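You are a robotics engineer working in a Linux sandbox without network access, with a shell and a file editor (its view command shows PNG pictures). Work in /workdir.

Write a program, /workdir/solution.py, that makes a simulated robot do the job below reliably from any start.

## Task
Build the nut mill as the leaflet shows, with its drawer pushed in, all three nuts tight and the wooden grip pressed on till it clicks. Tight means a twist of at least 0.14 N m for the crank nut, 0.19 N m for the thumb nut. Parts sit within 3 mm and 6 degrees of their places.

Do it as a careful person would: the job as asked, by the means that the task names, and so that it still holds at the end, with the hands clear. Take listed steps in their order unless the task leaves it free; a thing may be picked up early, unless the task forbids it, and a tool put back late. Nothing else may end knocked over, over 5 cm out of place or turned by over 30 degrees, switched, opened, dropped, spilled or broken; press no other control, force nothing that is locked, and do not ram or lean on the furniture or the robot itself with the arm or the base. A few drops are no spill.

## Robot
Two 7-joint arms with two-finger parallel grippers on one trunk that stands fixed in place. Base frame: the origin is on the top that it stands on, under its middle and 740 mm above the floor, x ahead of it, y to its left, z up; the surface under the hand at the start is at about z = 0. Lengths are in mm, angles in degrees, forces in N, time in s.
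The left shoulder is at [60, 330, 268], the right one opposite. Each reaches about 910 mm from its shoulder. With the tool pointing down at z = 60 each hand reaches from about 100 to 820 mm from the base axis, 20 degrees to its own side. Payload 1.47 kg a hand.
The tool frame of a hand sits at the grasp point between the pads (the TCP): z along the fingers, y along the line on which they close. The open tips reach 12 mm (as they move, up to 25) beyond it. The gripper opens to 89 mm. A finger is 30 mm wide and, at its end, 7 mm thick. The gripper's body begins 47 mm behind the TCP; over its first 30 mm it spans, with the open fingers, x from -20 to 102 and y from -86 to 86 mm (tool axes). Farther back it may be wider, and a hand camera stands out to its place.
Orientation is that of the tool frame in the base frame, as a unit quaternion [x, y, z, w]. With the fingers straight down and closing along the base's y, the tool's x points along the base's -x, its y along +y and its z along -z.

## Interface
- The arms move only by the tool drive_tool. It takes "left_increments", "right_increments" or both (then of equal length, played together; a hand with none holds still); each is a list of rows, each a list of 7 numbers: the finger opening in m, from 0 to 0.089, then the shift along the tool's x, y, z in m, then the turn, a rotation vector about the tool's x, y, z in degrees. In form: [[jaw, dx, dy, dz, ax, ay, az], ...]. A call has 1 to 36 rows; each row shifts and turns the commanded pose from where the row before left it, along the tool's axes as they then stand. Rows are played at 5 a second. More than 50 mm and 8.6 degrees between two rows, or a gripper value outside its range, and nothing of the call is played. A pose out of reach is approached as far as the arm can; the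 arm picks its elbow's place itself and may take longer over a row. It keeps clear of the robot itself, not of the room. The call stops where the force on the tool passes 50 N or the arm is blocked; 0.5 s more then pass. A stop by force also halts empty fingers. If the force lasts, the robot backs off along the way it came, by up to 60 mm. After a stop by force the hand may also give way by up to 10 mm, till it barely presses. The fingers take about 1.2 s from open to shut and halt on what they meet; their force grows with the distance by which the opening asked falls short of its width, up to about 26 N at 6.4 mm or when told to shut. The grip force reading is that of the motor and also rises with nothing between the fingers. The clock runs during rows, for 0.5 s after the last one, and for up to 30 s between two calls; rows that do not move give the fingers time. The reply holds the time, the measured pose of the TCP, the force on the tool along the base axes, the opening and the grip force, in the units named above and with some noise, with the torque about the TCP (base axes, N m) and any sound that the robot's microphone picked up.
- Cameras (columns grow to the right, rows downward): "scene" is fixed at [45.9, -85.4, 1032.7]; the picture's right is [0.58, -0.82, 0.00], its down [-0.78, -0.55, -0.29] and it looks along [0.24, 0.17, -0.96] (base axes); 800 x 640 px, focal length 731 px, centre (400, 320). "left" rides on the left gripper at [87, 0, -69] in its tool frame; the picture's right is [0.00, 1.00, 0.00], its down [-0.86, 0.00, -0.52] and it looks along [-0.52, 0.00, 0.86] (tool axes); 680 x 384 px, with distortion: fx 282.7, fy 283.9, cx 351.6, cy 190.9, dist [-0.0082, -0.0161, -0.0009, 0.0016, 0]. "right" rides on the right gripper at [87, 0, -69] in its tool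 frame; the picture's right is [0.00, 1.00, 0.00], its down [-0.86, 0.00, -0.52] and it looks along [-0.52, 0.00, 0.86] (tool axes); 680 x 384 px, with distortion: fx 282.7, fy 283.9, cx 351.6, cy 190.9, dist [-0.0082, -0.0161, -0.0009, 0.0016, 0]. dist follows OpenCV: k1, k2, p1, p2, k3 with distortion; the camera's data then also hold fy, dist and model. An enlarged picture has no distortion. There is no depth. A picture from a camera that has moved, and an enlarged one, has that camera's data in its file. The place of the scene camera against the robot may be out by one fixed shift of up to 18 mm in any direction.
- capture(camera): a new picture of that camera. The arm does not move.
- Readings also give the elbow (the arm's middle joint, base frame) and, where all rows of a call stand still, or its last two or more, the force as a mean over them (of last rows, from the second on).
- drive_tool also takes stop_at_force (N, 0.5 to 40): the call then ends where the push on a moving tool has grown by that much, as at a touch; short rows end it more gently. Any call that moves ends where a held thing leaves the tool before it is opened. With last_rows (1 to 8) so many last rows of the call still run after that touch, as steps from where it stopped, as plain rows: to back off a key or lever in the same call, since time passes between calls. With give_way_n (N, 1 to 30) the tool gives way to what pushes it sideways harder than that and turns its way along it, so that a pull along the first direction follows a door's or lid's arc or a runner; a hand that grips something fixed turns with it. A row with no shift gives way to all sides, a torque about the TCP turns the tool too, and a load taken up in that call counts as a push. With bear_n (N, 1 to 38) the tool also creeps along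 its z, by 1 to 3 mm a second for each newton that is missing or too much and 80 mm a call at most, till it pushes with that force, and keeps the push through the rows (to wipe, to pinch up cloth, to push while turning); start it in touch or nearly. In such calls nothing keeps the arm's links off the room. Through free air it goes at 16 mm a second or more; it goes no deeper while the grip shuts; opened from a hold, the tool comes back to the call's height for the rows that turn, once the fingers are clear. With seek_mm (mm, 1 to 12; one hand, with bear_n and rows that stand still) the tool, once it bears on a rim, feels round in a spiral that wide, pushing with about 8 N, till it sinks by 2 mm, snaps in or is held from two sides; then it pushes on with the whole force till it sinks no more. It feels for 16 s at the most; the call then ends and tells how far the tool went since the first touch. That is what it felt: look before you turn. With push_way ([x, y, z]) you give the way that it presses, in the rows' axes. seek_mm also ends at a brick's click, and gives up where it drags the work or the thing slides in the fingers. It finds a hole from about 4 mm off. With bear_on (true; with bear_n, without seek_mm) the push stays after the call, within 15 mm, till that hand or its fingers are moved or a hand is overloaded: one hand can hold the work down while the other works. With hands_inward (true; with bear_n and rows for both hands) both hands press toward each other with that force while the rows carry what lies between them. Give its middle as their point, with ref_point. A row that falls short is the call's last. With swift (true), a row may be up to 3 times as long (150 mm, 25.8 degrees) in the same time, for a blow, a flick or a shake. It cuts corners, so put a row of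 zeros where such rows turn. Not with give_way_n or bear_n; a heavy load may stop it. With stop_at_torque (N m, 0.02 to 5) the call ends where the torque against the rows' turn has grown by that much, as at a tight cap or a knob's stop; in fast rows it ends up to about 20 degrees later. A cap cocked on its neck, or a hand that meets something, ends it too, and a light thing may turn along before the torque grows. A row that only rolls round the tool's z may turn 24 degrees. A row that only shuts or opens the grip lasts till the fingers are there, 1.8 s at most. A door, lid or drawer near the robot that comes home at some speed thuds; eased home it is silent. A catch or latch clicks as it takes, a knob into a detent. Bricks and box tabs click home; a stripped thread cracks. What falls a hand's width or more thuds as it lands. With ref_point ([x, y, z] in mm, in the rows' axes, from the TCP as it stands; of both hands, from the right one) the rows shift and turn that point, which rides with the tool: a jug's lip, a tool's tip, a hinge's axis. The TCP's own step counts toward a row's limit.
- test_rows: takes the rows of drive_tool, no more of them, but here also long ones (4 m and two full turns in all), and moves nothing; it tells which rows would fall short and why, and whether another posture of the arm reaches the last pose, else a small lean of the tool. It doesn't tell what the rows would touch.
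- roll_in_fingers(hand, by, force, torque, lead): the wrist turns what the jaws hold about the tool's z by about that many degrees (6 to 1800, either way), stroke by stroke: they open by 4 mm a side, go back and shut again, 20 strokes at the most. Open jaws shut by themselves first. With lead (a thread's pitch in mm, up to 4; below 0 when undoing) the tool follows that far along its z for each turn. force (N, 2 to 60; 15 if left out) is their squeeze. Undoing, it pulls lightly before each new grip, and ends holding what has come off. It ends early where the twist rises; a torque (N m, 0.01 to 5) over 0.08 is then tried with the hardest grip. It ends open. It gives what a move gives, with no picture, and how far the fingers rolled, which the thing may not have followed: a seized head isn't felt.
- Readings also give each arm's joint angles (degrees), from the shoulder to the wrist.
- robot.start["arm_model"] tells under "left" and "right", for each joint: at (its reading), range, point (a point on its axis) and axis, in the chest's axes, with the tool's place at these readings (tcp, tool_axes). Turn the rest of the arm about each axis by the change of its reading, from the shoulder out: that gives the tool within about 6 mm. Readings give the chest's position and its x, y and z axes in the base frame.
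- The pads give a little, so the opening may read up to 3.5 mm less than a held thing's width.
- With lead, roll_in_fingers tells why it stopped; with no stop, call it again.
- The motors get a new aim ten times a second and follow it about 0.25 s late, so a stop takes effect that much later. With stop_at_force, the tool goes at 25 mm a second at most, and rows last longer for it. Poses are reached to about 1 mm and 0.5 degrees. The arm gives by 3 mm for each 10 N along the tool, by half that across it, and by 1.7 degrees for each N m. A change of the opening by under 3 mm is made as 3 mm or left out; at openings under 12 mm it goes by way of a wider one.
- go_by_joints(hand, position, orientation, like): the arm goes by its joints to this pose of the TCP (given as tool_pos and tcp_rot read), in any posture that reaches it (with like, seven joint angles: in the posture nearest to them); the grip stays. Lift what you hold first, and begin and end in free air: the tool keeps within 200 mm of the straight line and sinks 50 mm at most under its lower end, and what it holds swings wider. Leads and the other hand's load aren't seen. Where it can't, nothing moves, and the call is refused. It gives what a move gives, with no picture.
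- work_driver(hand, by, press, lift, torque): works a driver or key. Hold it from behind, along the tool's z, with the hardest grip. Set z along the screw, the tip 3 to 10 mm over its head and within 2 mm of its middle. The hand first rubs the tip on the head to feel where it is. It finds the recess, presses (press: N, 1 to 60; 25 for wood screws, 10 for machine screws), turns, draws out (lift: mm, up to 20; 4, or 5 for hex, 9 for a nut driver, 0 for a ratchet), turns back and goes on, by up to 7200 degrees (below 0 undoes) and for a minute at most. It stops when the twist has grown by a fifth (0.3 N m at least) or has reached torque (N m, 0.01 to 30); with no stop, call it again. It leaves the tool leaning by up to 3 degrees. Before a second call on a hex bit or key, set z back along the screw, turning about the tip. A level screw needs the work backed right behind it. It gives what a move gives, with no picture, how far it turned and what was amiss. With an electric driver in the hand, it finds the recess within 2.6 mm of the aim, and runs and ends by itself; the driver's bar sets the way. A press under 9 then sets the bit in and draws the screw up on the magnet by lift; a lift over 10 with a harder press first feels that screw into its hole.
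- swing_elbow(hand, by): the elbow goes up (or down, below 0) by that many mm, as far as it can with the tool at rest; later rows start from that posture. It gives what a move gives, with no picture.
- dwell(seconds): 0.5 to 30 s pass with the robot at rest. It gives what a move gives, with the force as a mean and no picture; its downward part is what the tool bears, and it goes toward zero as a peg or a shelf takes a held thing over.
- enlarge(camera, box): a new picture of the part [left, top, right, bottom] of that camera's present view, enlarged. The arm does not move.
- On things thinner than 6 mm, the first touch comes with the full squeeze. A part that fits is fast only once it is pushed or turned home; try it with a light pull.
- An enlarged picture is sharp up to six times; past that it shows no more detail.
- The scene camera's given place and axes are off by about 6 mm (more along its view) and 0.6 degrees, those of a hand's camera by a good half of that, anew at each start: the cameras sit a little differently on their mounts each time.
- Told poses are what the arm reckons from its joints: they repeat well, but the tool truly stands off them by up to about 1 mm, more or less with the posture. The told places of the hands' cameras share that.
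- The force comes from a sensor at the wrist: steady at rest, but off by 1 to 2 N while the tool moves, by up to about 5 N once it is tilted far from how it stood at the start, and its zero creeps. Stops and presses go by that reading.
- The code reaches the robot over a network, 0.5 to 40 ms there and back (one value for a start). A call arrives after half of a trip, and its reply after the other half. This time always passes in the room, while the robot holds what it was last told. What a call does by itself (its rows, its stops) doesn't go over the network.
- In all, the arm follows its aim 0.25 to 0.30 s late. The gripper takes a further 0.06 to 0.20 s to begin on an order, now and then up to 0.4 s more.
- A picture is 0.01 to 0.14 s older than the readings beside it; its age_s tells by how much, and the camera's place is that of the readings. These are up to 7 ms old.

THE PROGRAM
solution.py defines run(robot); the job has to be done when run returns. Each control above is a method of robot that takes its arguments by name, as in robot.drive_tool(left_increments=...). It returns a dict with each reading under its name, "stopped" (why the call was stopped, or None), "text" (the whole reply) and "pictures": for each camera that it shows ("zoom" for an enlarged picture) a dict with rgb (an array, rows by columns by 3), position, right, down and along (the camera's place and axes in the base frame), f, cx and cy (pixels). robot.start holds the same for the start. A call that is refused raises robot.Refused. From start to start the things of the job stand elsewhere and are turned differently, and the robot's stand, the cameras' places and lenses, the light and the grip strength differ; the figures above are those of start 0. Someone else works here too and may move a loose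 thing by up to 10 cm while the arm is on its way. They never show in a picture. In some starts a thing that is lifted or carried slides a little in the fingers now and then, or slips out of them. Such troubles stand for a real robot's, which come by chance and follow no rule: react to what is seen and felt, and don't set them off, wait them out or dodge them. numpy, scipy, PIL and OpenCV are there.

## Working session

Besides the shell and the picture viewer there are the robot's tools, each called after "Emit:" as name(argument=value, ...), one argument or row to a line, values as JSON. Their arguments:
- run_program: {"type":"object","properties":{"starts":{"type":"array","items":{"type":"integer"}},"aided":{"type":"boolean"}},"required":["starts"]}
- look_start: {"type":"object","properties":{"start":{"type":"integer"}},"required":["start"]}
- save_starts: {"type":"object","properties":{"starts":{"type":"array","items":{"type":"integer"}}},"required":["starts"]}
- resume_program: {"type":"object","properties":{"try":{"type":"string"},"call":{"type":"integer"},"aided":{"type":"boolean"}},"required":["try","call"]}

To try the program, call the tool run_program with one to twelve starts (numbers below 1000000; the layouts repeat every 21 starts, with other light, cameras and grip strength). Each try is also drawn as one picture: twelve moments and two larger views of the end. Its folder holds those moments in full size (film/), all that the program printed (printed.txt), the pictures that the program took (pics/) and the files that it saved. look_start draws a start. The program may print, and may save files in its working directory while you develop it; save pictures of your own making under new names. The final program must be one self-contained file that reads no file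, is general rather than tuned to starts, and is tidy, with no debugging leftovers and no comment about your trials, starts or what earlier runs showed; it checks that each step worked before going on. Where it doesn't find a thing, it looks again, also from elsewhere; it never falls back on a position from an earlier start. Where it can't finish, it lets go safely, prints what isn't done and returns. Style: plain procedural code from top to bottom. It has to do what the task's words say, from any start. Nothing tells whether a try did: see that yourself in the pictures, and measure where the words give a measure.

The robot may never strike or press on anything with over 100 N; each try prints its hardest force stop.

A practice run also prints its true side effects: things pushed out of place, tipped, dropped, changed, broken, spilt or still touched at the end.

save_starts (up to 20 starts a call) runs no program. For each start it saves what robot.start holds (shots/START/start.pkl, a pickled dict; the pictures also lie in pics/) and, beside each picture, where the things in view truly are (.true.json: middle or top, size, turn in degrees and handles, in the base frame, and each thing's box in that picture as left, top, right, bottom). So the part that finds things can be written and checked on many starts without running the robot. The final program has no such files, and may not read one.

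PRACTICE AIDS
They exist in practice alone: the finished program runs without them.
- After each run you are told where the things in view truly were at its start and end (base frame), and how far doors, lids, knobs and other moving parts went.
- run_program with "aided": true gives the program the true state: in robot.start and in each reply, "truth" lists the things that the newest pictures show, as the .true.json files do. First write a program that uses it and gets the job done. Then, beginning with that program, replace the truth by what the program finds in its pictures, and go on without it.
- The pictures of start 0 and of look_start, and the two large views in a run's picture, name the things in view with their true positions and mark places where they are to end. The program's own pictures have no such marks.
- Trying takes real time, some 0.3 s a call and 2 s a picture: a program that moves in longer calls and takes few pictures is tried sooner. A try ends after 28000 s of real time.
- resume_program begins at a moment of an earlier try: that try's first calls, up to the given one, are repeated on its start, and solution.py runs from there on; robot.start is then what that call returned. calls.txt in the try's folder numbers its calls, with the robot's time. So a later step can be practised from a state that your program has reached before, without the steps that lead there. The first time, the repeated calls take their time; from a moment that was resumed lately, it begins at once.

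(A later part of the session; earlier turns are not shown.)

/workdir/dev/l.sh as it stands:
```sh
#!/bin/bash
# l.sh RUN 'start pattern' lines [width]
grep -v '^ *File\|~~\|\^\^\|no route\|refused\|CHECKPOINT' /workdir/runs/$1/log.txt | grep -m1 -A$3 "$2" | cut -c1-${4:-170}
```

```bash
cd /workdir; cat src/00_head.py src/80_steps.py
```

```text
"""Builds the nut mill."""

from functools import partial
from itertools import islice, product

import cv2
import numpy as np
from scipy.spatial.distance import cdist
from scipy.spatial.transform import Rotation


# ---------------------------------------------------------------------------------------------
# The steps of the leaflet
# ---------------------------------------------------------------------------------------------

# For each part: where its foot ends in the mill's axes, the height of what it has to pass over,
# and what it is aimed at.
SEATS = {
    'drawer': ((0, -19.5, 10), 85, 'body'),
    'ring': ((0, 0, 63.9), 70, 'body'),
    'shaft': ((0, 0, 57), 88, 'body'),
    'hopper': ((0, 0, 70), 181, 'ring'),
    'spacer 1': ((-POST_X, 0, 64), 146, 'post'),
    'spacer 2': ((POST_X, 0, 64), 146, 'post'),
    'bar': ((0, 0, 124), 181, 'body'),
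    'thumb nut 1': ((-POST_X, 0, 134), 146, 'post'),
    'thumb nut 2': ((POST_X, 0, 134), 146, 'post'),
    'bush': ((0, 0, 134), 181, 'tip'),
    'collar': ((0, 0, 144), 181, 'tip'),
    'crank': ((0, 0, 159.5), 181, 'tip'),
    'crank nut': ((0, 0, 170), 181, 'tip'),
    'grip': ((CRANK_THROW, 0, 169), 192, 'pin'),
}
# The things that those guides belong to.
OWNERS = {'body': 'body', 'ring': 'ring', 'post': 'body', 'tip': 'shaft', 'pin': 'crank'}
# How far above its seat the hand lets a part go: spacers slide the last of the way, beside the
# hopper's rim, and nuts are screwed down.
LET_GO_ABOVE = {'spacer': 13, 'thumb nut': 10, 'crank nut': 7, 'grip': 1}
# The thread's pitch and the twist that a nut is tightened with.
THREADS = {'thumb nut': (1.25, 0.3), 'crank nut': (1.0, 0.23)}
STROKE = 150
NUT_GAPE = 35
CRANK_YAW = -45
REGRIPS = 5
# Shifts and turns that are tried in turn where a part does not go down.
NUDGES = ((0, 0, 0), (0.9, 0, 12), (-0.9, 0, -12), (0, 0.9, 24), (0, -0.9, -24), (0, 0, 36), (0, 0, -36), (0, 0, 45))


def note_built(work, name, pose):
    work['things'][name] = {'on': 'body', 'seat': inverse(pose_of(work, 'body')) @ pose, 'doubt': 0}


def slide_in(work, hand):
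    """Carries the held drawer into the slot, as far as the fingers can go; tells whether it got there."""
    before, inside = (pose_of(work, 'body') @ pose @ hold_on(work, 'drawer') for pose in DRAWER_WAY)
    if push_to(work, hand, before, 4) > 2:
        rise(work, hand, 60)
        if has_slid(work, hand, 'drawer'):
            return False
        raise RuntimeError('something lies before the slot')
    for aside in (0, 1.2, -1.2, 2.4, -2.4):
        shift = pose_of(work, 'body')[:3, 0] * aside
        settle(work, hand, shifted(before, shift))
        if has_slid(work, hand, 'drawer'):
            rise(work, hand, 60)
            return False
        short = push_to(work, hand, shifted(inside, shift), 6)
        show(work, hand, 'drawer short %.1f' % short)
        if short < 8:
            return True
        go_straight(work, hand, shifted(before, shift), 8)
    raise RuntimeError('the drawer does not enter the slot')


def insert_drawer(work):
    hand = work['builder']
    site_mill(work)
    mill, cloud = pose_of(work, 'body'), obstacles(work, ['drawer'])

    def suits(hold):
        return drawer_hold_suits(work, mill, hold, cloud)

    for _ in range(REGRIPS):
        fetch(work, 'drawer', suits)
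        way = [mill @ pose @ hold_on(work, 'drawer') for pose in DRAWER_WAY]
        if not carry_over(work, hand, 'drawer', [shifted(way[0], 75 * UP), *way]):
            raise RuntimeError('there is no way to carry the drawer')
        if not has_slid(work, hand, 'drawer') and slide_in(work, hand):
            return let_go(work, hand, 'drawer', pose_of(work, 'drawer'))
        set_down(work, hand, 'drawer', suits)
    raise RuntimeError('the drawer keeps sliding in the fingers')


def push_drawer(work):
    """Pushes the drawer home by its knob."""
    hand = work['builder']
    for force in (5, 8):
        mill, cloud = pose_of(work, 'body'), obstacles(work)
        work['jaw'][hand] = 0
        starts = [start for y in (-160, -138) for start in ranked(pushing_poses(y), lambda pose: awkwardness(work, hand, mill @ pose, 0, cloud, 50))]
        start = next((pose for pose in starts if travel(work, hand, shifted(mill @ pose, 45 * UP), [mill @ pose])), None)
        if start is None or push_to(work, hand, mill @ start, 4) > 3:
            del work['things']['drawer']
            raise RuntimeError('the fingers do not get before the drawer')
        home = shifted(start, (0, -86 - start[1, 3], 0))
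        push_to(work, hand, mill @ home, force)
        show(work, hand, 'pushed ' + P(inverse(mill) @ tool_pose(work, hand)))
        go_straight(work, hand, mill @ shifted(home, (0, -26, 0)), 8)
        note_built(work, 'drawer', mill @ pose_at(SEATS['drawer'][0]))
        rise(work, hand, 100)
        set_jaw(work, hand, 60)
        expect(work, hand, 'body', 5, 2.5)
        if not measure(work, hand, 'drawer', 8):
            break
        log('   drawer at', P(work['things']['drawer']['seat']))
        if abs(work['things']['drawer']['seat'][1, 3] - SEATS['drawer'][0][1]) < 2:
            return
    del work['things']['drawer']
    raise RuntimeError('the drawer is not seen all the way in')


def in_slot(work):
    """Whether the drawer has entered its slot; one that is seen nowhere is looked for there."""
    if 'drawer' not in work['things']:
        return True
    pose = inverse(pose_of(work, 'body')) @ pose_of(work, 'drawer')
    return abs(pose[0, 3]) < 8 and -112 < pose[1, 3] < 0 and abs(yaw_of(pose)) < 15


def fit_drawer(work):
    if not in_slot(work):
        insert_drawer(work)
    note_built(work, 'drawer', pose_of(work, 'body') @ DRAWER_WAY[1])
    push_drawer(work)
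    work['kept free'] = np.zeros((0, 4))


def base_for(work, name):
    """The axes that the part's seat is told in, as far as they are known now."""
    owner = pose_of(work, OWNERS[SEATS[name][2]])
    return flat_pose(*owner[:2, 3], 0, yaw_of(owner))


def seats_for(work, name):
    """The poses in which the part may sit."""
    yaws = {'bar': (0, 180), 'crank': (0, 90, 180, 270)}.get(name, ANY_WAY)
    return [base_for(work, name) @ flat_pose(*SEATS[name][0], yaw) for yaw in yaws]


def guide_of(work, name):
    """The shape and the pose of what the part is aimed at, and the things that may hide it."""
    place, _, guide = SEATS[name]
    if guide == 'body':
        return form_of(work, 'body'), pose_of(work, 'body'), neighbours(work, 'body')
    others = [(shape_of(other), pose_of(work, other)) for other in (*riders(work, 'body'), name) if other != OWNERS[guide]]
    return SHAPES[guide], pose_of(work, OWNERS[guide]) @ flat_pose(place[0] * (guide == 'post'), 0), others


def peek_poses(work, hand, name, over):
    """Poses near the given one from which the hand's camera sees the guide past the held part, the best first."""
    form, pose, others = guide_of(work, name)
    fingers, in_hand = shape(finger_blocks(opening_of(work, hand))), work['things'][name]['in hand']
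    others, cloud = [thing for thing in others if thing[0] is not shape_of(name)], obstacles(work)

    def cost(tool):
        view = dict(camera_of(work, hand, tool), screens=[(fingers, tool), (shape_of(name), tool @ in_hand)])
        shown = len(visible_edges(form, pose, view, others)[0]) + 1
        strain = awkwardness(work, hand, tool, opening_of(work, hand), cloud, load=load_of(work, hand))
        # The crank sags, so the height of its pin is in doubt.
        slant = angle_between(view['pose'][:3, 3] - middle_of(form, pose), UP) * (name == 'grip')
        return np.linalg.norm(tool[:3, 3] - over[:3, 3]) / 130 - np.log(shown) + strain / 5 + slant / 15

    ahead = np.cross(UP, over[:3, 1])
    return ranked([shifted(over, up * UP + aside * over[:3, 1] - back * ahead)
                   for up in (6, 40, 95) for aside in (0, 30, -30) for back in (0, 60, 120)], cost)


def aim(work, hand, name):
    """Measures where the part has to go."""
    guide = SEATS[name][2]
    if guide == 'body':
        return expect(work, hand, guide, 4, 2.5)
    form, rough, others = guide_of(work, name)
    reach, swing = 8 if guide == 'pin' else 4, 20 * (name == 'crank')
    views = [look(work, hand, corners(form, rough, reach + 5))]
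    pose, match = find_near(form, rough, views, reach, swing, others, LEVEL_PLAY * (1, 1, 1, 1, 1, swing / 10))
    log('   aim', guide, P(pose), 'moved', (pose - rough)[:3, 3], '%.1f' % wrap(yaw_of(pose) - yaw_of(rough)), '%.2f' % match)
    if match < 0.2:
        raise RuntimeError(f'the {OWNERS[guide]} is not where it was')
    note_pose(work, OWNERS[guide], pose @ inverse(rough) @ pose_of(work, OWNERS[guide]))


def carry_over(work, hand, name, way):
    """Brings the held part to the first pose of its way, and measures its guide; tells whether it could."""
    if not any(travel(work, hand, pose, way) for pose in peek_poses(work, hand, name, way[0])[:2]):
        return False
    log('   peek', way[0][:3, :3].T @ (tool_pose(work, hand) - way[0])[:3, 3])
    aim(work, hand, name)
    return travel(work, hand, way[0], way[1:])


def lower_onto(work, hand, name, seat, height):
    """Lowers the held part, feeling for its seat; gives the seat, or None if the part has to be gripped anew."""
    low, cloud, clear = LET_GO_ABOVE.get(kind_of(name), 0), obstacles(work), seat[2, 3] + height
    for x, y, yaw in NUDGES if name == 'crank' else NUDGES[:5]:
        turn, slid = turned((0, 0, yaw * (name == 'crank'))), has_slid(work, hand, name)
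        goal = seat @ pose_at((x, y, low)) @ turn @ hold_on(work, name)
        if slid and ('nut' in name or not fits(work, hand, goal, opening_of(work, hand) + 9, cloud)):
            break
        settle(work, hand, shifted(goal, (height - low) * UP))
        short = push_to(work, hand, shifted(goal, -2 * UP * (kind_of(name) != 'spacer')), 4 if 'nut' in name or name == 'grip' else 7) - 2
        show(work, hand, 'down %s short %.1f' % (name, short))
        if short < 2:
            return seat @ turn
        height = low + short + 3
        rise(work, hand, 3)
    rise(work, hand, clear - pose_of(work, name)[2, 3])
    return None


def stroke_from(pose):
    """The poses through which the tool turns in a stroke at a nut."""
    return [pose @ turned((0, 0, angle)) for angle in (0, STROKE / 2, STROKE)]


def put_on(work, name):
    """Fetches a part and lowers it onto its seat, still holding it; gives the seat."""
    hand, ((_, _, z), top, _) = work['builder'], SEATS[name]
    low, height = LET_GO_ABOVE.get(kind_of(name), 0), top + 10 - z
    cloud = obstacles(work, [name])

    def at_seat(seat, hold):
        return stroke_from(shifted(seat @ hold, low * UP))[:3 if 'nut' in name else 1]

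    def cost(seat, hold):
        later = min(fork_cost(work, 'pin', seat, cloud), 10) if name == 'crank' else 0
        return later + max(awkwardness(work, hand, pose, gape_for(name, hold), cloud, height - low) for pose in at_seat(seat, hold))

    def suits(hold):
        return hold[2, 0] > -0.1 and any(np.isfinite(cost(seat, hold)) for seat in seats_for(work, name))

    for _ in range(REGRIPS):
        fetch(work, name, suits)
        work['tried'].add(name)
        hold, base = hold_on(work, name), base_for(work, name)
        for seat in ranked(seats_for(work, name), partial(cost, hold=hold))[:6]:
            if carry_over(work, hand, name, [shifted(seat @ hold, height * UP), *at_seat(seat, hold)]):
                reached = lower_onto(work, hand, name, base_for(work, name) @ inverse(base) @ seat, height)
                if reached is not None:
                    return reached
                break
        set_down(work, hand, name, suits)
    raise RuntimeError(f'the {name} does not get to its seat')


def seen_seated(work, hand, name, seat):
    """The part's pose on or above its seat, if the hand's camera shows it there."""
    form, others = shape_of(name), things_near(work, seat[:3, 3], name)
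    views = [look(work, hand, corners(form, seat, 12))]
    shifts = [z * UP + aside * tool_pose(work, hand)[:3, 1] for z in np.arange(-3, 14, 0.5) for aside in np.arange(-2, 2.1, 0.5)]
    pose = sweep(form, [seat], views, np.array(shifts), 0.7, others)[0]
    play = np.array([0.3, 0.3, 1, 4, 4, 4] if name == 'crank' else [0.3, 0.3, 1, 0, 0, 0])
    pose, match = fit(form, pose, views, play, others=others)
    log('   seated', name, (pose - seat)[:3, 3], 'tilt %.1f' % tilt_of(pose), '%.2f' % match, '%.2f' % colour_match(kind_of(name), pose, views))
    return pose if match * colour_match(kind_of(name), pose, views) > 0.2 else None


def find_on_mill(work, name, seats):
    """Looks for the part on those seats, from where the builder is and then from other sides."""
    hand = work['builder']
    out = bearing(pose_of(work, 'body')[:3, 3] - work['shoulder'][hand])
    for roll in (None, 0, 100, -100):
        for seat in seats:
            if roll is None or go_to_see(work, hand, corners(shape_of(name), seat), out + roll, (0, 0, 60)):
                pose = seen_seated(work, hand, name, seat)
                if pose is not None:
                    return pose
    work['things'].pop(name, None)
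    raise RuntimeError(f'the {name} is not to be seen')


def lost_on_the_way(work, name):
    """Whether the part has been in the builder's hand and is now seen nowhere on the table."""
    return name in work['tried'] and name not in work['things']


def fit_part(work, name):
    hand = work['builder']
    if name == 'grip':
        work['heard'] = ''
        find_crank(work)
        note_pose(work, 'crank', flat_pose(*pose_of(work, 'crank')[:2, 3], 158, yaw_of(pose_of(work, 'crank'))))
    seats = seats_for(work, name)[:4 if name == 'crank' else 1]
    if not lost_on_the_way(work, name):
        seats = [put_on(work, name)]
        let_go(work, hand, name, seats[0])
    pose = find_on_mill(work, name, seats)
    if pose[2, 3] > seats[0][2, 3] + (9 if name == 'grip' else 2.5):
        note_pose(work, name, pose)
        raise RuntimeError(f'the {name} stands too high')
    note_built(work, name, pose if name == 'crank' else seats[0])


def fork(work, part, opening):
    """Sets the helper's fingers on both sides of the crank's pin or grip and shuts them to that opening, if it can."""
    helper, cloud = other_hand(work['builder']), obstacles(work, ['crank', 'grip'])
    work['jaw'][helper] = FORKS[part][-1]
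    for _, pose in forks(work, part, pose_of(work, 'crank'), cloud):
        if travel(work, helper, pose @ pose_at((0, 0, -50)), [pose]):
            settle(work, helper, pose @ pose_at((0, 0, -40)), 0.5)
            short = push_to(work, helper, pose, 4)
            show(work, helper, 'fork short %.1f' % short)
            if short < 6:
                set_jaw(work, helper, opening)
                return True
            go_straight(work, helper, pose @ pose_at((0, 0, -50)))
    return False


def unfork(work, part):
    helper = other_hand(work['builder'])
    set_jaw(work, helper, FORKS[part][-1])
    go_straight(work, helper, tool_pose(work, helper) @ pose_at((0, 0, -50)))
    park(work, helper)


def screw_down(work, name):
    """Turns the nut under the builder's fingers till it is tight."""
    hand, (pitch, torque) = work['builder'], THREADS[kind_of(name)]
    start, lowest = tool_pose(work, hand), (pose_of(work, name) @ upright_holds(name, 0)[0])[2, 3]
    for _ in range(32):
        stopped = call(work, 'roll_in_fingers', hand=hand, by=STROKE, lead=pitch, torque=torque)['stopped']
        work['jaw'][hand] = opening_of(work, hand)
        show(work, hand, 'rolled %s' % joints_of(work, hand))
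        if stopped:
            break
        start[2, 3] = max(tool_pose(work, hand)[2, 3], lowest)
        settle(work, hand, start, 0.6)
    pose = seen_seated(work, hand, name, pose_of(work, name))
    if pose is None:
        del work['things'][name]
        raise RuntimeError(f'the {name} is not seen on its thread')
    if 'rose to the torque' not in (stopped or '') or pose[2, 3] > SEATS[name][0][2] + 2:
        raise RuntimeError(f'the {name} does not get down and tight')


def find_crank(work):
    """Looks which way the crank points."""
    hand, form, others = work['builder'], SHAPES['crank'], neighbours(work, 'crank')
    hub = pose_of(work, 'crank')[:3, 3]
    out, circle = bearing(hub - work['shoulder'][hand]), hub + rim(95, 20)[:, :3]
    for roll in (0, 100, -100):
        if go_to_see(work, hand, circle, out + roll, (-50, 0, 80)):
            views = [look(work, hand, circle)]
            poses = [flat_pose(*hub, yaw) @ turned((0, sag, 0)) for yaw in range(0, 360, 3) for sag in (0, 6)]
            pose = sweep(form, poses, views, level_grid(3, 1.5), 1.5, others)[0]
            pose, match = fit(form, pose, views, np.array([0.5, 0.5, 0.5, 1, 1, 2]), others=others)
            log('   crank', P(pose), '%.2f' % match)
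            if match * colour_match('crank', pose, views) > 0.2:
                turn = flat_pose(*hub, yaw_of(pose)) @ inverse(flat_pose(*hub, yaw_of(pose_of(work, 'crank'))))
                for name in ('shaft', 'grip') if built(work, 'grip') else ('shaft',):
                    note_pose(work, name, turn @ pose_of(work, name))
                return note_pose(work, 'crank', pose)
    raise RuntimeError('the crank is not to be seen')


def turn_crank(work, turn):
    """Turns the crank by its grip, or by its pin as long as that is bare."""
    hand, crank = work['builder'], pose_of(work, 'crank')
    tips, width = (188, 26) if built(work, 'grip') else (174, 8)
    spots = [carry(flat_pose(*crank[:2, 3], 0, yaw_of(crank) + angle), (CRANK_THROW, 0, tips))
             for angle in np.linspace(0, turn, int(abs(turn) / 4) + 2)]
    cloud, opening = obstacles(work, ['grip', 'crank']), width + 12
    arcs = [[holding_pose(spot, width, heading, 0) for spot in spots] for heading in ANY_WAY]
    work['jaw'][hand] = opening
    for arc in ranked(arcs, lambda arc: max(awkwardness(work, hand, pose, opening, cloud) for pose in arc[::4] + arc[-1:]))[:4]:
        if travel(work, hand, shifted(arc[0], 45 * UP), arc[::4] + arc[-1:]):
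            if push_to(work, hand, arc[0], 4) > 3:
                raise RuntimeError('something is in the way of the fingers at the crank')
            set_jaw(work, hand, 0)
            drive(work, hand, [shifted(pose, 2 * UP) for pose in arc[1:] + arc[-1:]], stop_at_force=12)
            show(work, hand, 'turned %.0f' % turn)
            set_jaw(work, hand, opening)
            rise(work, hand, 50)
            return find_crank(work)
    raise RuntimeError('there is no way to turn the crank')


def ready_crank(work, part):
    """Turns the crank to where the helper can get at its pin or grip, unless it stands well and has not been tried there."""
    find_crank(work)
    cloud, crank = obstacles(work, ['crank', 'grip', *loose_parts(work)]), pose_of(work, 'crank')

    def cost(turn):
        bother = abs(turn) / 200 if turn else 3 if (part, 'forked') in work['tried'] else -2.5
        return fork_cost(work, part, flat_pose(*crank[:2, 3], 0, yaw_of(crank) + turn), cloud) + bother

    turn = min(sorted(range(-180, 180, 20), key=abs), key=cost)
    work['tried'].add((part, 'forked'))
    if turn:
        turn_crank(work, turn)


def return_to_nut(work, name):
    """Sets the open fingers round a nut that stands on its thread."""
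    hand = work['builder']
    strokes, cloud = [stroke_from(pose_of(work, name) @ hold) for hold in upright_holds(name, 0)], obstacles(work, [name])
    work['jaw'][hand] = NUT_GAPE
    strokes = ranked(strokes, lambda stroke: max(awkwardness(work, hand, pose, NUT_GAPE, cloud, 45) for pose in stroke))
    if not any(travel(work, hand, shifted(stroke[0], 45 * UP), stroke) for stroke in strokes[:4]):
        raise RuntimeError(f'there is no way to the {name}')
    push_to(work, hand, shifted(tool_pose(work, hand), -41 * UP), 4)


def fit_nut(work, name):
    hand = work['builder']
    if lost_on_the_way(work, name):
        seats = seats_for(work, name)[:1]
        find_on_mill(work, name, seats)
        note_built(work, name, seats[0])
    if name == 'crank nut':
        ready_crank(work, 'pin')
    if built(work, name):
        return_to_nut(work, name)
    else:
        note_built(work, name, put_on(work, name))
    try:
        if name == 'crank nut' and not fork(work, 'pin', 13):
            raise RuntimeError('the crank cannot be held')
        screw_down(work, name)
    finally:
        set_jaw(work, hand, NUT_GAPE)
        rise(work, hand, 45)
        if name == 'crank nut' and opening_of(work, other_hand(hand)) < 20:
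            unfork(work, 'pin')


def press_from_above(work, force):
    """Presses on the grip's head with the shut fingers; the arm and the crank give a good way under that."""
    hand, cloud = work['builder'], obstacles(work, ['grip'])
    poses = [holding_pose((*pose_of(work, 'grip')[:2, 3], 194), 0, heading, 0) for heading in ANY_WAY]
    work['jaw'][hand] = 0
    for pose in ranked(poses, lambda pose: awkwardness(work, hand, pose, 0, cloud, 40))[:4]:
        if travel(work, hand, shifted(pose, 34 * UP), [pose]):
            short = push_to(work, hand, shifted(pose, -force * UP), force)
            show(work, hand, 'pressed %.1f' % short)
            return rise(work, hand, 40)


def press_grip(work):
    """Squeezes the grip onto its pin, with a finger under the crank; if that brings no click, presses it from above."""
    ready_crank(work, 'grip')
    park(work, work['builder'])
    if fork(work, 'grip', 0):
        call(work, 'dwell', seconds=1.5)
        show(work, other_hand(work['builder']), 'pinched')
        unfork(work, 'grip')
    for force in (18, 32):
        if 'snap' not in work['heard']:
            press_from_above(work, force)
    if 'snap' not in work['heard']:
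        point_crank(work)
        raise RuntimeError('the grip does not click')


def point_crank(work):
    """Turns the crank to where the leaflet shows it."""
    find_crank(work)
    for _ in range(4):
        turn = wrap(yaw_of(pose_of(work, 'body')) + CRANK_YAW - yaw_of(pose_of(work, 'crank')))
        if abs(turn) < 2:
            return
        turn_crank(work, turn)
    raise RuntimeError('the crank does not stay where it is turned to')


STEPS = [('fitting the drawer', fit_drawer)]
STEPS += [(f'fitting the {name}', partial(fit_nut if 'nut' in name else fit_part, name=name)) for name in PARTS[1:]]
STEPS += [('pressing the grip on', press_grip), ('turning the crank to its place', point_crank)]


def make_safe(work):
    """Lifts the hands clear, and leaves what they hold on the table."""
    for hand in HANDS:
        if tool_pose(work, hand)[2, 3] < 250:
            push_to(work, hand, shifted(tool_pose(work, hand), 70 * UP), 15)
    for hand in HANDS:
        name = held_by(work, hand)
        if name:
            has_slid(work, hand, name)
            set_down(work, hand, name)


def attempt(work, step, *arguments):
    """Does a step and tells whether it worked."""
    try:
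        step(work, *arguments)
        return True
    except Exception as mishap:
        print(f'At {work["readings"]["time"]:.0f} s: {mishap}.')
        work['mishaps'].append(str(mishap))
        log('MISHAP', mishap if isinstance(mishap, RuntimeError) else traceback.format_exc())
        checkpoint(work, 'mishap%d' % work['calls'])
        return False


def hopeless(work):
    """Whether the present step has gone wrong too often, or the same way again and again."""
    return len(work['mishaps']) > 15 or any(work['mishaps'].count(mishap) > 4 for mishap in work['mishaps'])


def run(robot):
    work, done = begin(robot), 0
    while done < len(STEPS) and not hopeless(work):
        if attempt(work, survey):
            while done < len(STEPS) and attempt(work, STEPS[done][1]):
                done, work['mishaps'] = done + 1, []
                checkpoint(work, 'step%d' % done)
        attempt(work, make_safe)
    for hand in HANDS:
        attempt(work, park, hand)
    print('Not done: ' + ', '.join(what for what, _ in STEPS[done:]) if done < len(STEPS) else 'The nut mill is built.')
```

```bash
cd /workdir; cat runs/044_start100/printed.txt; dev/l.sh 044_start100 'thumb nut 1' 130
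```

```text
At 529 s: the thumb nut 1 is not seen on its thread.
At 590 s: the thumb nut 1 is not to be seen.
At 681 s: the thumb nut 1 is not to be seen.
At 772 s: the thumb nut 1 is not to be seen.
At 870 s: the thumb nut 1 is not to be seen.
At 966 s: the thumb nut 1 is not to be seen.
Not done: fitting the thumb nut 1, fitting the thumb nut 2, fitting the bush, fitting the collar, fitting the crank, fitting the crank nut, fitting the grip, pressing the grip on, turning the crank to its place
   found thumb nut 1 [188.5 302.9   0. ] y-0.0 t0.0 0.46
   found thumb nut 2 [108.1 250.3   0. ] y0.0 t0.0 0.45
   found spacer 1 [457.9 562.2  -0. ] y0.0 t0.0 0.44
   found spacer 2 [472.1 496.9  -0. ] y-0.0 t0.0 0.43
   found drawer [186.3 397.    0. ] y90.7 t0.0 0.41
   found ring [281.2 156.2  -0. ] y0.0 t0.0 0.39
   found hopper [586.5 585.4  -0. ] y0.0 t0.0 0.35
STEP fit_drawer 100 MB 283
   plan [6, 4] to [359.7 331.7   0. ] y105.3 t0.0 blockers []
   measure body [410.9 320.2  -0. ] y113.4 t0.0 moved [-0.1  0.9 -0. ] -0.2 score ['0.58']
#113 dragged 2.4 t140 [348.1 388.7 104.9] h68 F [7.5, -3.1, 0.0] op 7.6 cpu75
   measure body [383.2 342.7   0. ] y127.6 t0.0 moved [ 0.9  0.5 -0. ] 1.8 score ['0.56']
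   plan [] to [383.2 342.7   0. ] y127.6 t0.0 blockers []
   measure drawer [186.7 397.6   0. ] y90.7 t0.0 moved [ 0.4  0.6 -0. ] -0.0 score ['0.36', '0.28']
#130 gripped drawer t161 [205.6 397.9  40.2] h1 F [0.1, -0.2, 0.7] op 55.2 cpu76
   held drawer [-0.  -0.1 -0. ] 0.30
   slid? drawer [ 0.   0.1 -0.1] [ 0.  -0.  -0.1] ['1.08', '1.08', '1.08', '0.79', '0.79'] 
#138 set down drawer short -0.3 [270. 485.   0.] y85.0 t0.0 t170 [288.8 484.   39.9] h-5 F [0.1, -0.1, 0.8] op 54.9 cpu78
   measure drawer [269.9 486.   -0. ] y85.0 t0.0 moved [-0.1  1.  -0. ] -0.0 score ['0.42', '0.25']
#151 gripped drawer t184 [288.  484.4  36.7] h-5 F [0.0, -0.1, 0.1] op 54.9 cpu79
   held drawer [ 0.  -0.1  0. ] 0.30
   peek [-120.4   -0.2  -94.1]
   measure body [383.4 342.4  -0. ] y127.6 t0.0 moved [ 0.2 -0.2 -0. ] -0.0 score ['0.53']
   slid? drawer [ 0. -0. -0.] [-0.1 -0.   0. ] ['0.96', '0.96', '0.96', '0.83', '0.83'] 
   slid? drawer [-0.1 -0.  -0.1] [-0.1 -0.3  0. ] ['0.95', '0.99', '0.99', '0.70', '0.70'] 
#169 drawer short 0.9 t207 [445.  389.8  49.1] h38 F [-0.2, 0.4, -0.4] op 54.9 cpu83
#178 pushed [ -0.2 -87.9  46.8] y-90.1 t179.8 t222 [453.2 395.9  46.8] h37 F [1.4, 2.6, 0.6] op 0.0 cpu83
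   measure body [383.9 342.9  -0. ] y127.8 t0.0 moved [ 0.5  0.4 -0. ] 0.2 score ['0.49']
   measure drawer [398.7 354.2  10. ] y127.8 t0.0 moved [-0.7 -0.6 -0. ] -0.0 score ['0.41']
   drawer at [ -0.1 -18.6  10. ] y-0.0 t0.0
STEP ring 183 MB 283
   measure ring [282.1 155.2  -0. ] y0.0 t0.0 moved [ 0.9 -1.  -0. ] 0.0 score ['0.47']
#202 gripped ring t247 [281.7 155.1  34. ] h-45 F [-0.1, 0.3, 0.1] op 47.6 cpu84
   held ring [ 0.2 -0.   0. ] 0.28
   peek [  0.1  29.9 -39.5]
   measure body [383.9 342.2  -0. ] y127.9 t0.0 moved [-0.1 -0.6 -0. ] 0.2 score ['0.49']
   slid? ring [-0.2 -0.   0.2] [ 0.1 -0.1  0. ] ['1.05', '1.07', '1.07', '0.66', '0.66'] 
#218 down ring short -0.0 t262 [384.2 342.5  97.8] h-7 F [-0.1, 0.3, 0.2] op 47.6 cpu87
   seated ring [ 0.   0.4 -1.1] tilt 0.0 0.67 0.79
STEP shaft 221 MB 283
   measure shaft [478.5  44.7  11. ] y-99.0 t0.0 moved [ 0.7  0.  -0. ] -2.5 score ['0.40']
#239 gripped shaft t287 [478.3  44.3 108.9] h-39 F [0.5, 0.7, 0.3] op 10.1 cpu88
   held shaft [ 0.  -0.1  0. ] 0.25
   peek [-0.  -0.  -6.2]
   measure body [383.9 342.3  -0. ] y128.0 t0.0 moved [-0.   0.1 -0. ] 0.1 score ['0.48']
   slid? shaft [-0.  0. -0.] [-0.1  0.   0. ] ['0.77', '0.47', '0.47', '0.59', '0.59'] 
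#256 down shaft short 1.2 t305 [384.2 342.1 155.1] h8 F [-1.5, -0.3, 4.3] op 10.1 cpu90
   seated shaft [ 0.  -0.1 -1.5] tilt 0.0 0.49 1.00
STEP hopper 259 MB 283
   measure hopper [588.  587.5  -0. ] y0.0 t0.0 moved [ 1.5  2.1 -0. ] 0.0 score ['0.71']
#273 gripped hopper t325 [589.3 588.3  57.5] h30 F [-0.2, 0.3, -0.3] op 84.8 cpu91
   held hopper [ 0.1 -0.   0.1] 0.34
   peek [ 3.7  0.1 -4.8]
   aim ring [383.6 341.6  63.9] y38.0 t0.0 moved [-0.2 -0.7 -0. ] 0.0 0.70
   slid? hopper [-0.  -0.1  0.1] [0.1 0.  0.1] ['1.22', '1.23', '1.23', '0.95', '0.95'] 
#289 down hopper short 1.0 t344 [386.3 339.8 128.2] h-37 F [-0.1, -0.3, 0.6] op 84.8 cpu93
   seated hopper [ 0.4  0.3 -2.5] tilt 0.0 0.37 0.63
STEP spacer 1 292 MB 283
   measure spacer 1 [459.1 564.   -0. ] y0.0 t0.0 moved [ 1.1  1.7 -0. ] 0.0 score ['0.59']
#307 gripped spacer 1 t364 [459.2 563.6  70.6] h30 F [0.3, -0.5, 0.6] op 19.6 cpu94
   held spacer 1 [ 0.1 -0.1  0. ] 0.36
   peek [ 0.3 30.1 -6.2]
   aim post [419.6 295.2  -0. ] y128.0 t0.0 moved [-0.  -1.3 -0. ] 0.0 0.69
   slid? spacer 1 [-0.1  0.  -0. ] [0. 0. 0.] ['0.93', '0.91', '0.91', '0.67', '0.67'] 
#322 down spacer 1 short -2.3 t379 [418.8 295.6 147.2] h-52 F [0.1, -0.1, 0.2] op 19.6 cpu96
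   seated spacer 1 [ 0.5  0.4 -1.9] tilt 0.0 0.65 1.00
STEP spacer 2 325 MB 283
   measure spacer 2 [473.4 498.   -0. ] y-0.0 t0.0 moved [ 1.2  1.1 -0. ] 0.0 score ['0.58']
#338 gripped spacer 2 t396 [473.2 497.7  71.5] h15 F [0.1, 0.0, -0.3] op 19.9 cpu96
   held spacer 2 [ 0.  -0.1  0. ] 0.38
   peek [-0.2 30.3 -5.7]
   aim post [348.8 386.9  -0. ] y128.0 t0.0 moved [ 0.7  0.3 -0. ] 0.0 0.61
   slid? spacer 2 [ 0.1  0.  -0.2] [ 0.1 -0.   0. ] ['1.22', '1.22', '1.22', '0.95', '0.95'] 
#353 down spacer 2 short -2.9 t412 [348.4 387.1 147.6] h-52 F [0.5, 0.4, -0.2] op 19.9 cpu98
   seated spacer 2 [0.  0.  0.5] tilt 0.0 0.50 1.00
STEP bar 356 MB 283
   measure bar [432.9  49.2  18. ] y-96.6 t0.0 moved [-0.  -0.7 -0. ] -0.0 score ['0.59']
#370 gripped bar t432 [432.9  49.3  44.4] h-97 F [-0.2, 0.3, 0.0] op 24.1 cpu99
   held bar [ 0.1 -0.   0. ] 0.40
   peek [-0.1 29.6 -5.5]
   measure body [384.  341.7  -0. ] y128.0 t0.0 moved [-0.5  0.5  0. ] -0.0 score ['0.27']
   slid? bar [ 0.2  0.1 -0.2] [-0.1  0.4 -0.1] ['1.05', '1.05', '1.05', '0.92', '0.92'] 
#387 down bar short 0.1 t452 [384.  342.1 150.4] h-52 F [-0.1, 0.0, 2.3] op 24.1 cpu103
   seated bar [ 0.3  0.3 -0.8] tilt 0.0 0.56 1.00
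STEP thumb nut 1 390 MB 283
   measure thumb nut 1 [190.5 302.    0. ] y-0.0 t0.0 moved [ 2.  -0.9 -0. ] 0.0 score ['0.51']
#398 gripped thumb nut 1 t466 [192.5 301.1  33.7] h-30 F [-0.1, -0.2, 0.7] op 26.0 cpu105
   held thumb nut 1 [0. 0. 0.] 0.17
   slid? thumb nut 1 [-1.1 -0.2  2.6] [-0.2 -0.4  0.1] ['0.65', '0.65', '0.65', '0.92', '0.92'] 
   slid? thumb nut 1 [-0.  -0.1 -0. ] [-0.  0.  0.] ['1.11', '0.72', '0.72', '1.07', '1.07'] 
#410 set down thumb nut 1 short -1.9 [310. 200.   0.] y-35.0 t0.0 t478 [311.7 196.3  33.4] h-65 F [-0.1, -0.2, 0.6] op 26.0 cpu108
   measure thumb nut 1 [311.5 200.3  -0. ] y-35.0 t0.0 moved [ 1.5  0.3 -0. ] 0.0 score ['0.66']
#425 gripped thumb nut 1 t494 [311.3 200.8  29.4] h-5 F [0.2, -0.1, 0.9] op 26.0 cpu109
   held thumb nut 1 [ 0.3 -0.2  0.1] 0.58
   peek [ 0.2 29.8 -5.3]
   aim post [419.7 298.   -0. ] y128.0 t0.0 moved [ 0.  2. -0.] 0.0 0.87
   slid? thumb nut 1 [-0.3 -0.   0.3] [ 0.1 -0.2 -0. ] ['1.47', '1.49', '1.49', '0.88', '0.88'] 
#440 down thumb nut 1 short -2.1 t508 [419.5 297.3 171.3] h68 F [0.7, 0.9, -2.8] op 25.5 cpu111
#441 rolled [ 19.1 -19.4 -16.4 144.4  -6.6  54.4 -74.8] t515 [415.  317.3 177.6] h-82 F [0.3, 0.0, 0.1] op 39.2 cpu111
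   #446 roll_in_fingers: stopped: the jaws are shut, and hold nothing
#446 rolled [ -1.5 -17.7   6.5 143.6   2.4  53.8  71.3] t525 [419.2 297.2 177.8] h68 F [0.3, 0.0, -0.1] op 0.0 cpu111
   seated thumb nut 1 [ 0.9 -0.3 -3.1] tilt 0.0 0.21 0.47
MISHAP the thumb nut 1 is not seen on its thread
STEP make_safe 449 MB 283
STEP survey 450 MB 283
   still there body 0.34 1.5460003604030317
   still there board 0.49 0.04214599666301245
   still there thumb nut 2 0.31 0.112397945361094
   still there bush 0.43 0.10547598364333767
   still there collar 0.44 0.6292958876804797
   still there crank 0.54 0.35050243254855146
   still there crank nut 0.58 0.07258634707492477
   still there grip 0.46 0.47048356768665184
   offers thumb nut 1 []
STEP thumb nut 1 531 MB 289
   seated thumb nut 1 [-1.   1.2 -1. ] tilt 0.0 0.11 0.92
   seated thumb nut 1 [ 0.1 -2.   9.4] tilt 0.0 0.09 0.15
   seated thumb nut 1 [2.  0.4 2.6] tilt 0.0 0.06 0.26
   seated thumb nut 1 [-2.   0.3 12.9] tilt 0.0 0.08 1.00
MISHAP the thumb nut 1 is not to be seen
STEP make_safe 538 MB 289
STEP survey 539 MB 289
   still there body 0.34 0.7586340989553535
   still there board 0.47 0.553364897334591
   still there thumb nut 2 0.51 0.022800544728282825
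   still there bush 0.61 0.045607693184874315
   still there collar 0.44 0.4089082601469162
   still there crank 0.52 0.7740837600972813
   still there crank nut 0.51 0.1336561849429101
   still there grip 0.41 0.5762447013579335
   offers thumb nut 1 [('0.07', '[437.8 394.2  45.9] y44.2 t90.4')]
```

```bash
cd /workdir; cat src/60_handling.py
```

```text
# ---------------------------------------------------------------------------------------------
# Taking and setting down
# ---------------------------------------------------------------------------------------------

# How an upright part is held: the spots, the height of the finger tips there, its width between
# the pads, and the headings of the tool in the part's axes.
ANY_WAY = tuple(range(0, 360, 15))
MIDDLE = ((0, 0),)
HOLDS = {
    'drawer': (((0, -18.5),), 14, 54, (90, 270)),
    'ring': (MIDDLE, 10.5, 48, ANY_WAY),
    'shaft': (MIDDLE, 72, 10, ANY_WAY),
    'hopper': (MIDDLE, 37, 84.5, ANY_WAY),
    'spacer': (MIDDLE, 46, 20, ANY_WAY),
    'bar': (MIDDLE, 1.5, 24, (0, 180)),
    'thumb nut': (MIDDLE, 4, 26, ANY_WAY),
    'bush': (MIDDLE, 2, 24, ANY_WAY),
    'collar': (MIDDLE, 3, 28, ANY_WAY),
    'crank': (((28, 0), (42, 0), (56, 0)), 2, 20, (0, 180)),
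    'crank nut': (MIDDLE, 4, 22, ANY_WAY),
    'grip': (MIDDLE, 19, 26, ANY_WAY),
}
# Further holds, which only serve to move a part: the crank's pin and the drawer's rear half.
SPARE_HOLDS = {'crank': (((CRANK_THROW, 0),), 14, 8, (60, 90, 120, 240, 270, 300)), 'drawer': (((0, 10), (0, 36)), 14, 54, (90, 270))}
# The x, y and z of the spots inside a part that the pads may cover, however it lies.
WAISTS = {
    'drawer': ((-16, 0, 16), (-18, 10, 38), (10, 27)), 'bar': ((-35, 0, 35), (-5, 5), (5,)), 'crank': ((20, 38, 53), (-4, 4), (5,)),
    **{kind: ((0,), (0,), heights) for kind, heights in {
        'ring': (6, 12, 18), 'shaft': (55, 75, 92), 'hopper': (6, 50), 'spacer': (10, 30, 50), 'thumb nut': (7, 13),
        'bush': (5,), 'collar': (5, 10), 'crank nut': (7, 13), 'grip': (25,)}.items()}}
# Every way up that a part can be, by tilt and bearing, as the rotation that turns it so.
WAYS_UP = Rotation.from_euler('zy', [(-turn, -tilt) for tilt in range(0, 181, 5) for turn in range(0, 360, 5)], degrees=True).as_matrix()
# These can be built in from how they lie.
LIE_READY = ('grip', 'shaft')
PITCHES = (0, 15, -15, 30, -30, -37, 45, 60)
# The hopper is held aslant, so that the shaft passes beside the palm.
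BUILD_PITCH = {'hopper': 35}


def span_of(name, hold, half=17):
    """The least and the greatest y of the part beside fingers that are twice half wide, for a pose of the tool in the part's axes."""
    x, y, z = carry(inverse(hold), surface(shape_of(name))).T
    beside = y[(np.abs(x) < half) & (z < 26)]
    return beside.min(initial=0), beside.max(initial=0)


def gape_for(name, hold):
    """The opening in which the fingers go round the part."""
    return np.clip(2 * np.abs(span_of(name, hold)).max() + 9, 17, WIDEST)


def holding_pose(spot, width, heading, pitch, shy=0):
    """The tool's pose with its lowest finger corner level with the spot, and its pads above it or shy of it."""
    axes, tip = tool_axes(heading, pitch), finger_reach(width)
    pad = axes @ (-8 * np.clip(pitch / 30, -1, 1), 0, tip - 6) + spin((0, 0, heading)) @ (shy * np.sign(pitch), 0, 0)
    corner = axes @ (-15.5 * np.sign(pitch), 0, tip)
    return pose_at(np.subtract(spot, (pad[0], pad[1], corner[2])), axes)


def upright_holds(name, pitch):
    """Tool poses, in the part's axes, that hold it as it stands."""
    spots, tips, width, headings = HOLDS[kind_of(name)]
    return [holding_pose((*spot, tips), width, heading, pitch) for spot in spots for heading in headings]


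def holds_on(work, name, pitches, makeshift=False):
    """Tool poses, in the part's axes, that hold it if it rests ready: the usual ones, or makeshifts for a tight spot."""
    pose, form, kind = pose_of(work, name), shape_of(name), kind_of(name)
    spots, tips, width, headings = SPARE_HOLDS.get(kind, HOLDS[kind]) if makeshift else HOLDS[kind]
    if tilt_of(pose) < 30:
        spots = [(x, y, min(tips, 1.5) if makeshift and tips < 5 else tips) for x, y in spots]
        pose, turn, floor = np.eye(4), 0, 0
    elif tilt_of(pose) < 125 and kind in LIE_READY:
        spots, headings = carry(pose, [(0, 0, min(tips + more, form['high'][2] - 3)) for more in (6, 12)]) - 9 * UP, (0, 180)
        turn, floor = bearing(pose[:3, 2]), carry(pose, surface(form))[:, 2].min() + 1.5
        if makeshift and kind == 'grip':
            spots, headings = [middle_of(form, pose) - 9 * UP], (90, 270)
    else:
        return []
    return [inverse(pose) @ holding_pose((x, y, max(floor, z)), width, turn + heading, pitch, shy)
            for pitch, (x, y, z), heading in product(pitches, spots, headings)
            for shy in ((0, 6, 12) if makeshift and abs(pitch) > 20 else (0,))]


def settling(name):
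    """For each way up: how low the part reaches, how roughly it settles, and whether it ends upright (0), lying (1) or over (2)."""
    form, ups = shape_of(name), WAYS_UP[:, 2]
    if 'settling' not in form:
        grid = np.stack(np.meshgrid(*map(spread, form['low'], form['high'], (1.7, 1.7, 1.7))), -1).reshape(-1, 3)
        lows = np.array([(surface(form) @ up).min() for up in ups])
        heights = ups @ grid[buried(form, grid, 0)].mean(0) - lows
        nearby = [np.flatnonzero(ups @ up > np.cos(np.radians(11))) for up in ups]
        rests = np.array([ways[heights[ways].argmin()] for ways in nearby])
        for _ in range(6):
            rests = rests[rests]
        ends = np.digitize(-np.abs(ups[rests, 2]) if kind_of(name) in TWO_FACED else -ups[rests, 2], (-0.8, 0.8))
        falls = heights - heights[rests] + np.degrees(np.arccos((ups * ups[rests]).sum(1).clip(max=1))) / 8
        form['settling'] = lows, np.where([np.ptp(ends[ways]) for ways in nearby], 1e3, falls), ends
    return form['settling']


def releases(name, hold):
    """Ways (cost, rotation, height) to let go of a part that is held so, for the hand to stay off the table; the best first."""
    (lows, falls, ends), ups, gape = settling(name), WAYS_UP[:, 2], gape_for(name, hold)
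    hand = np.vstack([corners(solid, hold) for solid in hand_shape(gape)['solids'] + finger_blocks(gape - 9)[:2]])
    heights = (lows + 0.8 - (ups @ hand.T).min(1)).clip(0)
    _, rolls, leans = np.degrees(np.arccos((-ups @ hold[:3, :3]).clip(-1, 1))).T
    costs = 50 * ends + falls + heights + (leans / 25) ** 2 + ((rolls - 90) / 20) ** 2 + 4 * ((ups[:, 2] < 1) | (heights > 3))
    best = {np.argmin(costs + 1e3 * (leans > most)) for most in (82, 62, 47, 32)}
    return [(costs[i], WAYS_UP[i], heights[i]) for i in sorted(best, key=costs.__getitem__) if falls[i] + heights[i] < 35]


def release_cost(name, hold):
    return min((cost for cost, _, _ in releases(name, hold)), default=np.inf)


def fallen_holds(work, name):
    """Lists of holds on a part that lies anyhow; those come first from which it can best be stood up."""
    pose, skin, spots = pose_of(work, name), surface(shape_of(name)), list(product(*WAISTS[kind_of(name)]))
    up, turned_part, options = pose[2, :3], kind_of(name) in (*ROUND, 'shaft'), []
    ways = [units(np.cross(UP, up + (1e-6, 0, 0))), UP] if turned_part else np.eye(3)
    for across, spot in product([side * way for way in ways for side in (-1, 1) if abs(way @ up) < 0.55], spots):
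        down = units(across * (across @ up) - up)
        level = np.c_[np.cross(across, down), across, down]
        low, high = span_of(name, pose_at(spot - 20 * down, level), 5)
        width = high - low
        for pitch, aside, depth in product(PITCHES, (0, -9, 9) if turned_part else (0,), (5, 9, 14)):
            hold = pose_at(spot, level @ spin((0, pitch, 0))) @ pose_at((aside, (low + high) / 2, depth - finger_reach(width)))
            if gape_for(name, hold) - 10.5 < width < 86 and extent(hand_shape(width), pose @ hold)[0][2] > 1 and \
                    distance_to(hand_shape(width + 9), carry(inverse(hold), skin)).min() > 1.5:
                options.append((release_cost(name, hold) + (pitch / 35) ** 2 + abs(aside) / 6 + (14 - depth) / 4, hold))
    holds = [hold for _, hold in ranked(options, lambda option: option[0])]
    yaws = ANY_WAY if turned_part and abs(up[2]) > 0.85 else (0,)
    for first, last in ((0, 6), (6, 20), (20, 60), (60, len(holds))):
        group = [turned((0, 0, yaw)) @ hold for hold in holds[first:last] for yaw in yaws]
        yield group[::len(group) // 300 * 6 + 1]
    # As a last resort the fingers come askew, and turn the part as they shut.
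    pivot = pose_at(middle_of(shape_of(name), np.eye(4)))
    yield [pivot @ turned(yaw * up) @ inverse(pivot) @ hold for hold in holds[::len(holds) // 60 + 1] for yaw in (-20, 20, -40, 40)]


def holds_to_move(work, name):
    """Lists of holds in which the part can be moved, the best first."""
    usual = holds_on(work, name, PITCHES)
    yield [hold for hold in usual if release_cost(name, hold) < 50] if tilt_of(pose_of(work, name)) > 30 else []
    yield usual
    yield holds_on(work, name, PITCHES, makeshift=True)
    if tilt_of(pose_of(work, name)) > 5:
        yield from fallen_holds(work, name)


def approach(work, hand, name, holds, suits):
    """Brings the open hand above the part, for the best of the holds that suits; gives that hold."""
    pose, cloud = pose_of(work, name), obstacles(work, [name])
    top = extent(shape_of(name), pose)[1][2]

    def height(hold):
        return top + 25 - extent(hand_shape(gape_for(name, hold)), pose @ hold)[0][2]

    def cost(hold):
        return awkwardness(work, hand, pose @ hold, gape_for(name, hold), cloud, height(hold)) + (180 - tilt_of(pose @ hold)) / 12

    for hold in islice(filter(suits, ranked(holds, cost)), 10):
        park(work, other_hand(hand))
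        work['jaw'][hand] = gape_for(name, hold)
        if travel(work, hand, shifted(pose @ hold, height(hold) * UP), [pose @ hold]):
            return hold
    return None


def take(work, hand, name, holds, suits):
    """Picks the part up in one of the holds that suits, if the hand can."""
    for _ in range(3):
        hold, expected = approach(work, hand, name, holds, suits), pose_of(work, name)
        if hold is None:
            return False
        expect(work, hand, name, 7, 7.5)
        goal = pose_of(work, name) @ hold
        if angle_between(goal[:3, 0], (expected @ hold)[:3, 0]) < 20 and \
                fits(work, hand, goal, work['jaw'][hand], obstacles(work, [name])):
            break
    else:
        return False
    up = units(UP - goal[:3, 1] * goal[2, 1])
    settle(work, hand, shifted(goal, (tool_pose(work, hand)[2, 3] - goal[2, 3] - 18) * up / up[2]), 0.5)
    short = push_to(work, hand, goal, 4)
    if short > 3:
        raise RuntimeError(f'something is in the way of the fingers at the {name}')
    settle(work, hand, shifted(goal, max(short, 0) * up), 0.4)
    work['things'][name] = {'hand': hand, 'in hand': inverse(tool_pose(work, hand)) @ pose_of(work, name), 'doubt': 0}
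    work['things'][name]['in hand'][1, 3] = inverse(hold)[1, 3]
    set_jaw(work, hand, 0)
    show(work, hand, 'gripped ' + name)
    note_held(work, hand, name)
    foot = extent(shape_of(name), pose_of(work, name))[0][2]
    rise(work, hand, np.max(around(obstacles(work), pose_of(work, name)[:3, 3], 12)[:, 2] - foot + 8, initial=35))
    return True


def let_go(work, hand, name, pose):
    """Opens the fingers and lifts them clear of the part, which is to stay at that pose."""
    work['things'][name] = {'pose': pose, 'doubt': 2}
    set_jaw(work, hand, opening_of(work, hand) + 9)
    tips = extent(hand_shape(work['jaw'][hand]), tool_pose(work, hand))[0][2]
    rise(work, hand, max(extent(shape_of(name), pose)[1][2] + 25 - tips, 25))


def gap_map(work, cloud):
    """The level distance from each cell of the table to the cloud or the table's bounds."""
    low, high = work['table']
    free = np.ones(((high - low) / CELL).astype(int) + 1, np.uint8)
    free[[0, -1]] = free[:, [0, -1]] = 0
    free[cell_of(work, cloud)] = 0
    return cv2.distanceTransform(free, cv2.DIST_L2, 5) * CELL


def cell_of(work, points):
    low, high = work['table']
    index = ((points[..., :2].clip(low, high - CELL / 2) - low) / CELL + 0.49).astype(int)
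    return index[..., 0], index[..., 1]


def free_places(work, hand, name):
    """Places where the part may be left for the builder, the best first."""
    cloud = np.vstack([obstacles(work, [name]), work['kept free']])
    cells, form = level_cells(*work['table']), shape_of(name)
    room, tall = (gap_map(work, some)[cell_of(work, cells)] for some in (cloud, cloud[cloud[:, 2] > 100]))
    room -= np.linalg.norm((form['high'] - form['low'])[:2]) / 2
    reach = {arm: np.linalg.norm(cells[..., :2] - work['shoulder'][arm][:2], axis=-1) for arm in HANDS}
    cost = (np.linalg.norm(cells - pose_of(work, name)[:3, 3], axis=-1) / 10 + 2 * (40 - room).clip(0) + (110 - tall).clip(0)
            + (260 - np.minimum(*reach.values())).clip(0) + (np.maximum(reach[hand], reach[work['builder']]) - 560).clip(0) / 2
            + (190 - cells[..., 0]).clip(0))
    cost[room < 14] = np.inf
    places = []
    while len(places) < 8 and np.isfinite(cost.min()):
        places.append(cells[np.unravel_index(cost.argmin(), cost.shape)])
        cost[np.linalg.norm(cells - places[-1], axis=-1) < 50] = np.inf
    return places


def let_settle(work, hand, name, pose):
    """Opens the fingers and draws them back from a part that has yet to settle; then looks how it lies."""
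    del work['things'][name]
    set_jaw(work, hand, opening_of(work, hand) + 9)
    push_to(work, hand, tool_pose(work, hand) @ pose_at((0, 0, -30)), 5)
    rise(work, hand, 70)
    score, pose = examine(work, name, pose)
    if score < FAINT:
        raise RuntimeError(f'the {name} has not stayed where it was put')
    note_pose(work, name, pose, 1)


def go_to_set_down(work, hand, name, suits):
    """Carries the held part over a place where the builder can take it again; gives the pose to let it go in."""
    form, cloud, hold = shape_of(name), obstacles(work), hold_on(work, name)
    wanted = [other for other in upright_holds(name, BUILD_PITCH.get(name, 0))[::-1] if suits(other)]

    def cost(pose):
        easy = tilt_of(pose) > 1 or any(awkwardness(work, work['builder'], pose @ other, gape_for(name, other), cloud) < 3
                                        for other in wanted)
        return awkwardness(work, hand, shifted(pose @ hold, 3 * UP), gape_for(name, hold), cloud, 40) + (0 if easy else 5)

    for (_, axes, height), place in product(releases(name, hold), free_places(work, hand, name)):
        for pose in ranked([resting(form, spin((0, 0, yaw)) @ axes, place + height * UP) for yaw in range(0, 360, 30)], cost)[:2]:
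            if travel(work, hand, shifted(pose @ hold, 30 * UP), [pose @ hold]):
                return pose
    raise RuntimeError(f'there is no place to set the {name} down')


def set_down(work, hand, name, suits=lambda hold: True):
    """Leaves the held part on the table, upright if it can."""
    for _ in range(5):
        pose = go_to_set_down(work, hand, name, suits)
        if not has_slid(work, hand, name):
            short = push_to(work, hand, shifted(pose @ hold_on(work, name), -4 * UP), 3) - 4
            show(work, hand, 'set down %s short %.1f %s' % (name, short, P(pose)))
            if short < 5 and tilt_of(pose) < 1 and pose[2, 3] < 3:
                return let_go(work, hand, name, shifted(pose, -pose[2, 3] * UP))
            if short < 5:
                return let_settle(work, hand, name, pose)
            work['clutter'] = np.vstack([work['clutter'], (*middle_of(shape_of(name), pose)[:2], short, 10)])
            rise(work, hand, 40)
    raise RuntimeError(f'the {name} does not get down to the table')


def move_aside(work, name, suits=lambda hold: True, waiting=()):
    """Moves a part to a free place, with either hand, and first its neighbours if they are in the way."""
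    for _ in range(8):
        for holds in holds_to_move(work, name):
            for hand in (work['builder'], other_hand(work['builder'])):
                if take(work, hand, name, holds, partial(releases, name)):
                    return set_down(work, hand, name, suits)
        skin = carry(pose_of(work, name), surface(shape_of(name)))
        gaps = {other: distance_to(shape_of(other), carry(inverse(pose_of(work, other)), skin)).min()
                for other in loose_parts(work) if other not in (name, *waiting)}
        if min(gaps.values(), default=np.inf) < 50 and len(waiting) < 2:
            move_aside(work, min(gaps, key=gaps.get), waiting=(name, *waiting))
        else:
            # The heights of unknown things are upper bounds; the fingers feel their way where they are lowered.
            near = np.linalg.norm(work['clutter'][:, :2] - skin[:, :2].mean(0), axis=1) < 120
            work['clutter'][near, 2] = work['clutter'][near, 2] / 2 - 6
    raise RuntimeError(f'no hand can take the {name}')


def fetch(work, name, suits):
    """Gets the part into the builder's hand, in a hold that suits."""
    for _ in range(7):
        if name not in work['things']:
            # It may lie hidden under a part that leans on it.
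            for other in loose_parts(work):
                if 8 < tilt_of(pose_of(work, other)) < 30:
                    move_aside(work, other)
            raise RuntimeError(f'the {name} is not to be seen')
        if held_by(work, work['builder']) == name:
            return
        pitches = (BUILD_PITCH.get(name, 0),) if tilt_of(pose_of(work, name)) < 30 else (-30, -15, 0, 45)
        if take(work, work['builder'], name, holds_on(work, name, pitches), suits):
            return
        move_aside(work, name, suits)
    raise RuntimeError(f'the {name} cannot be taken as it has to be held')
```

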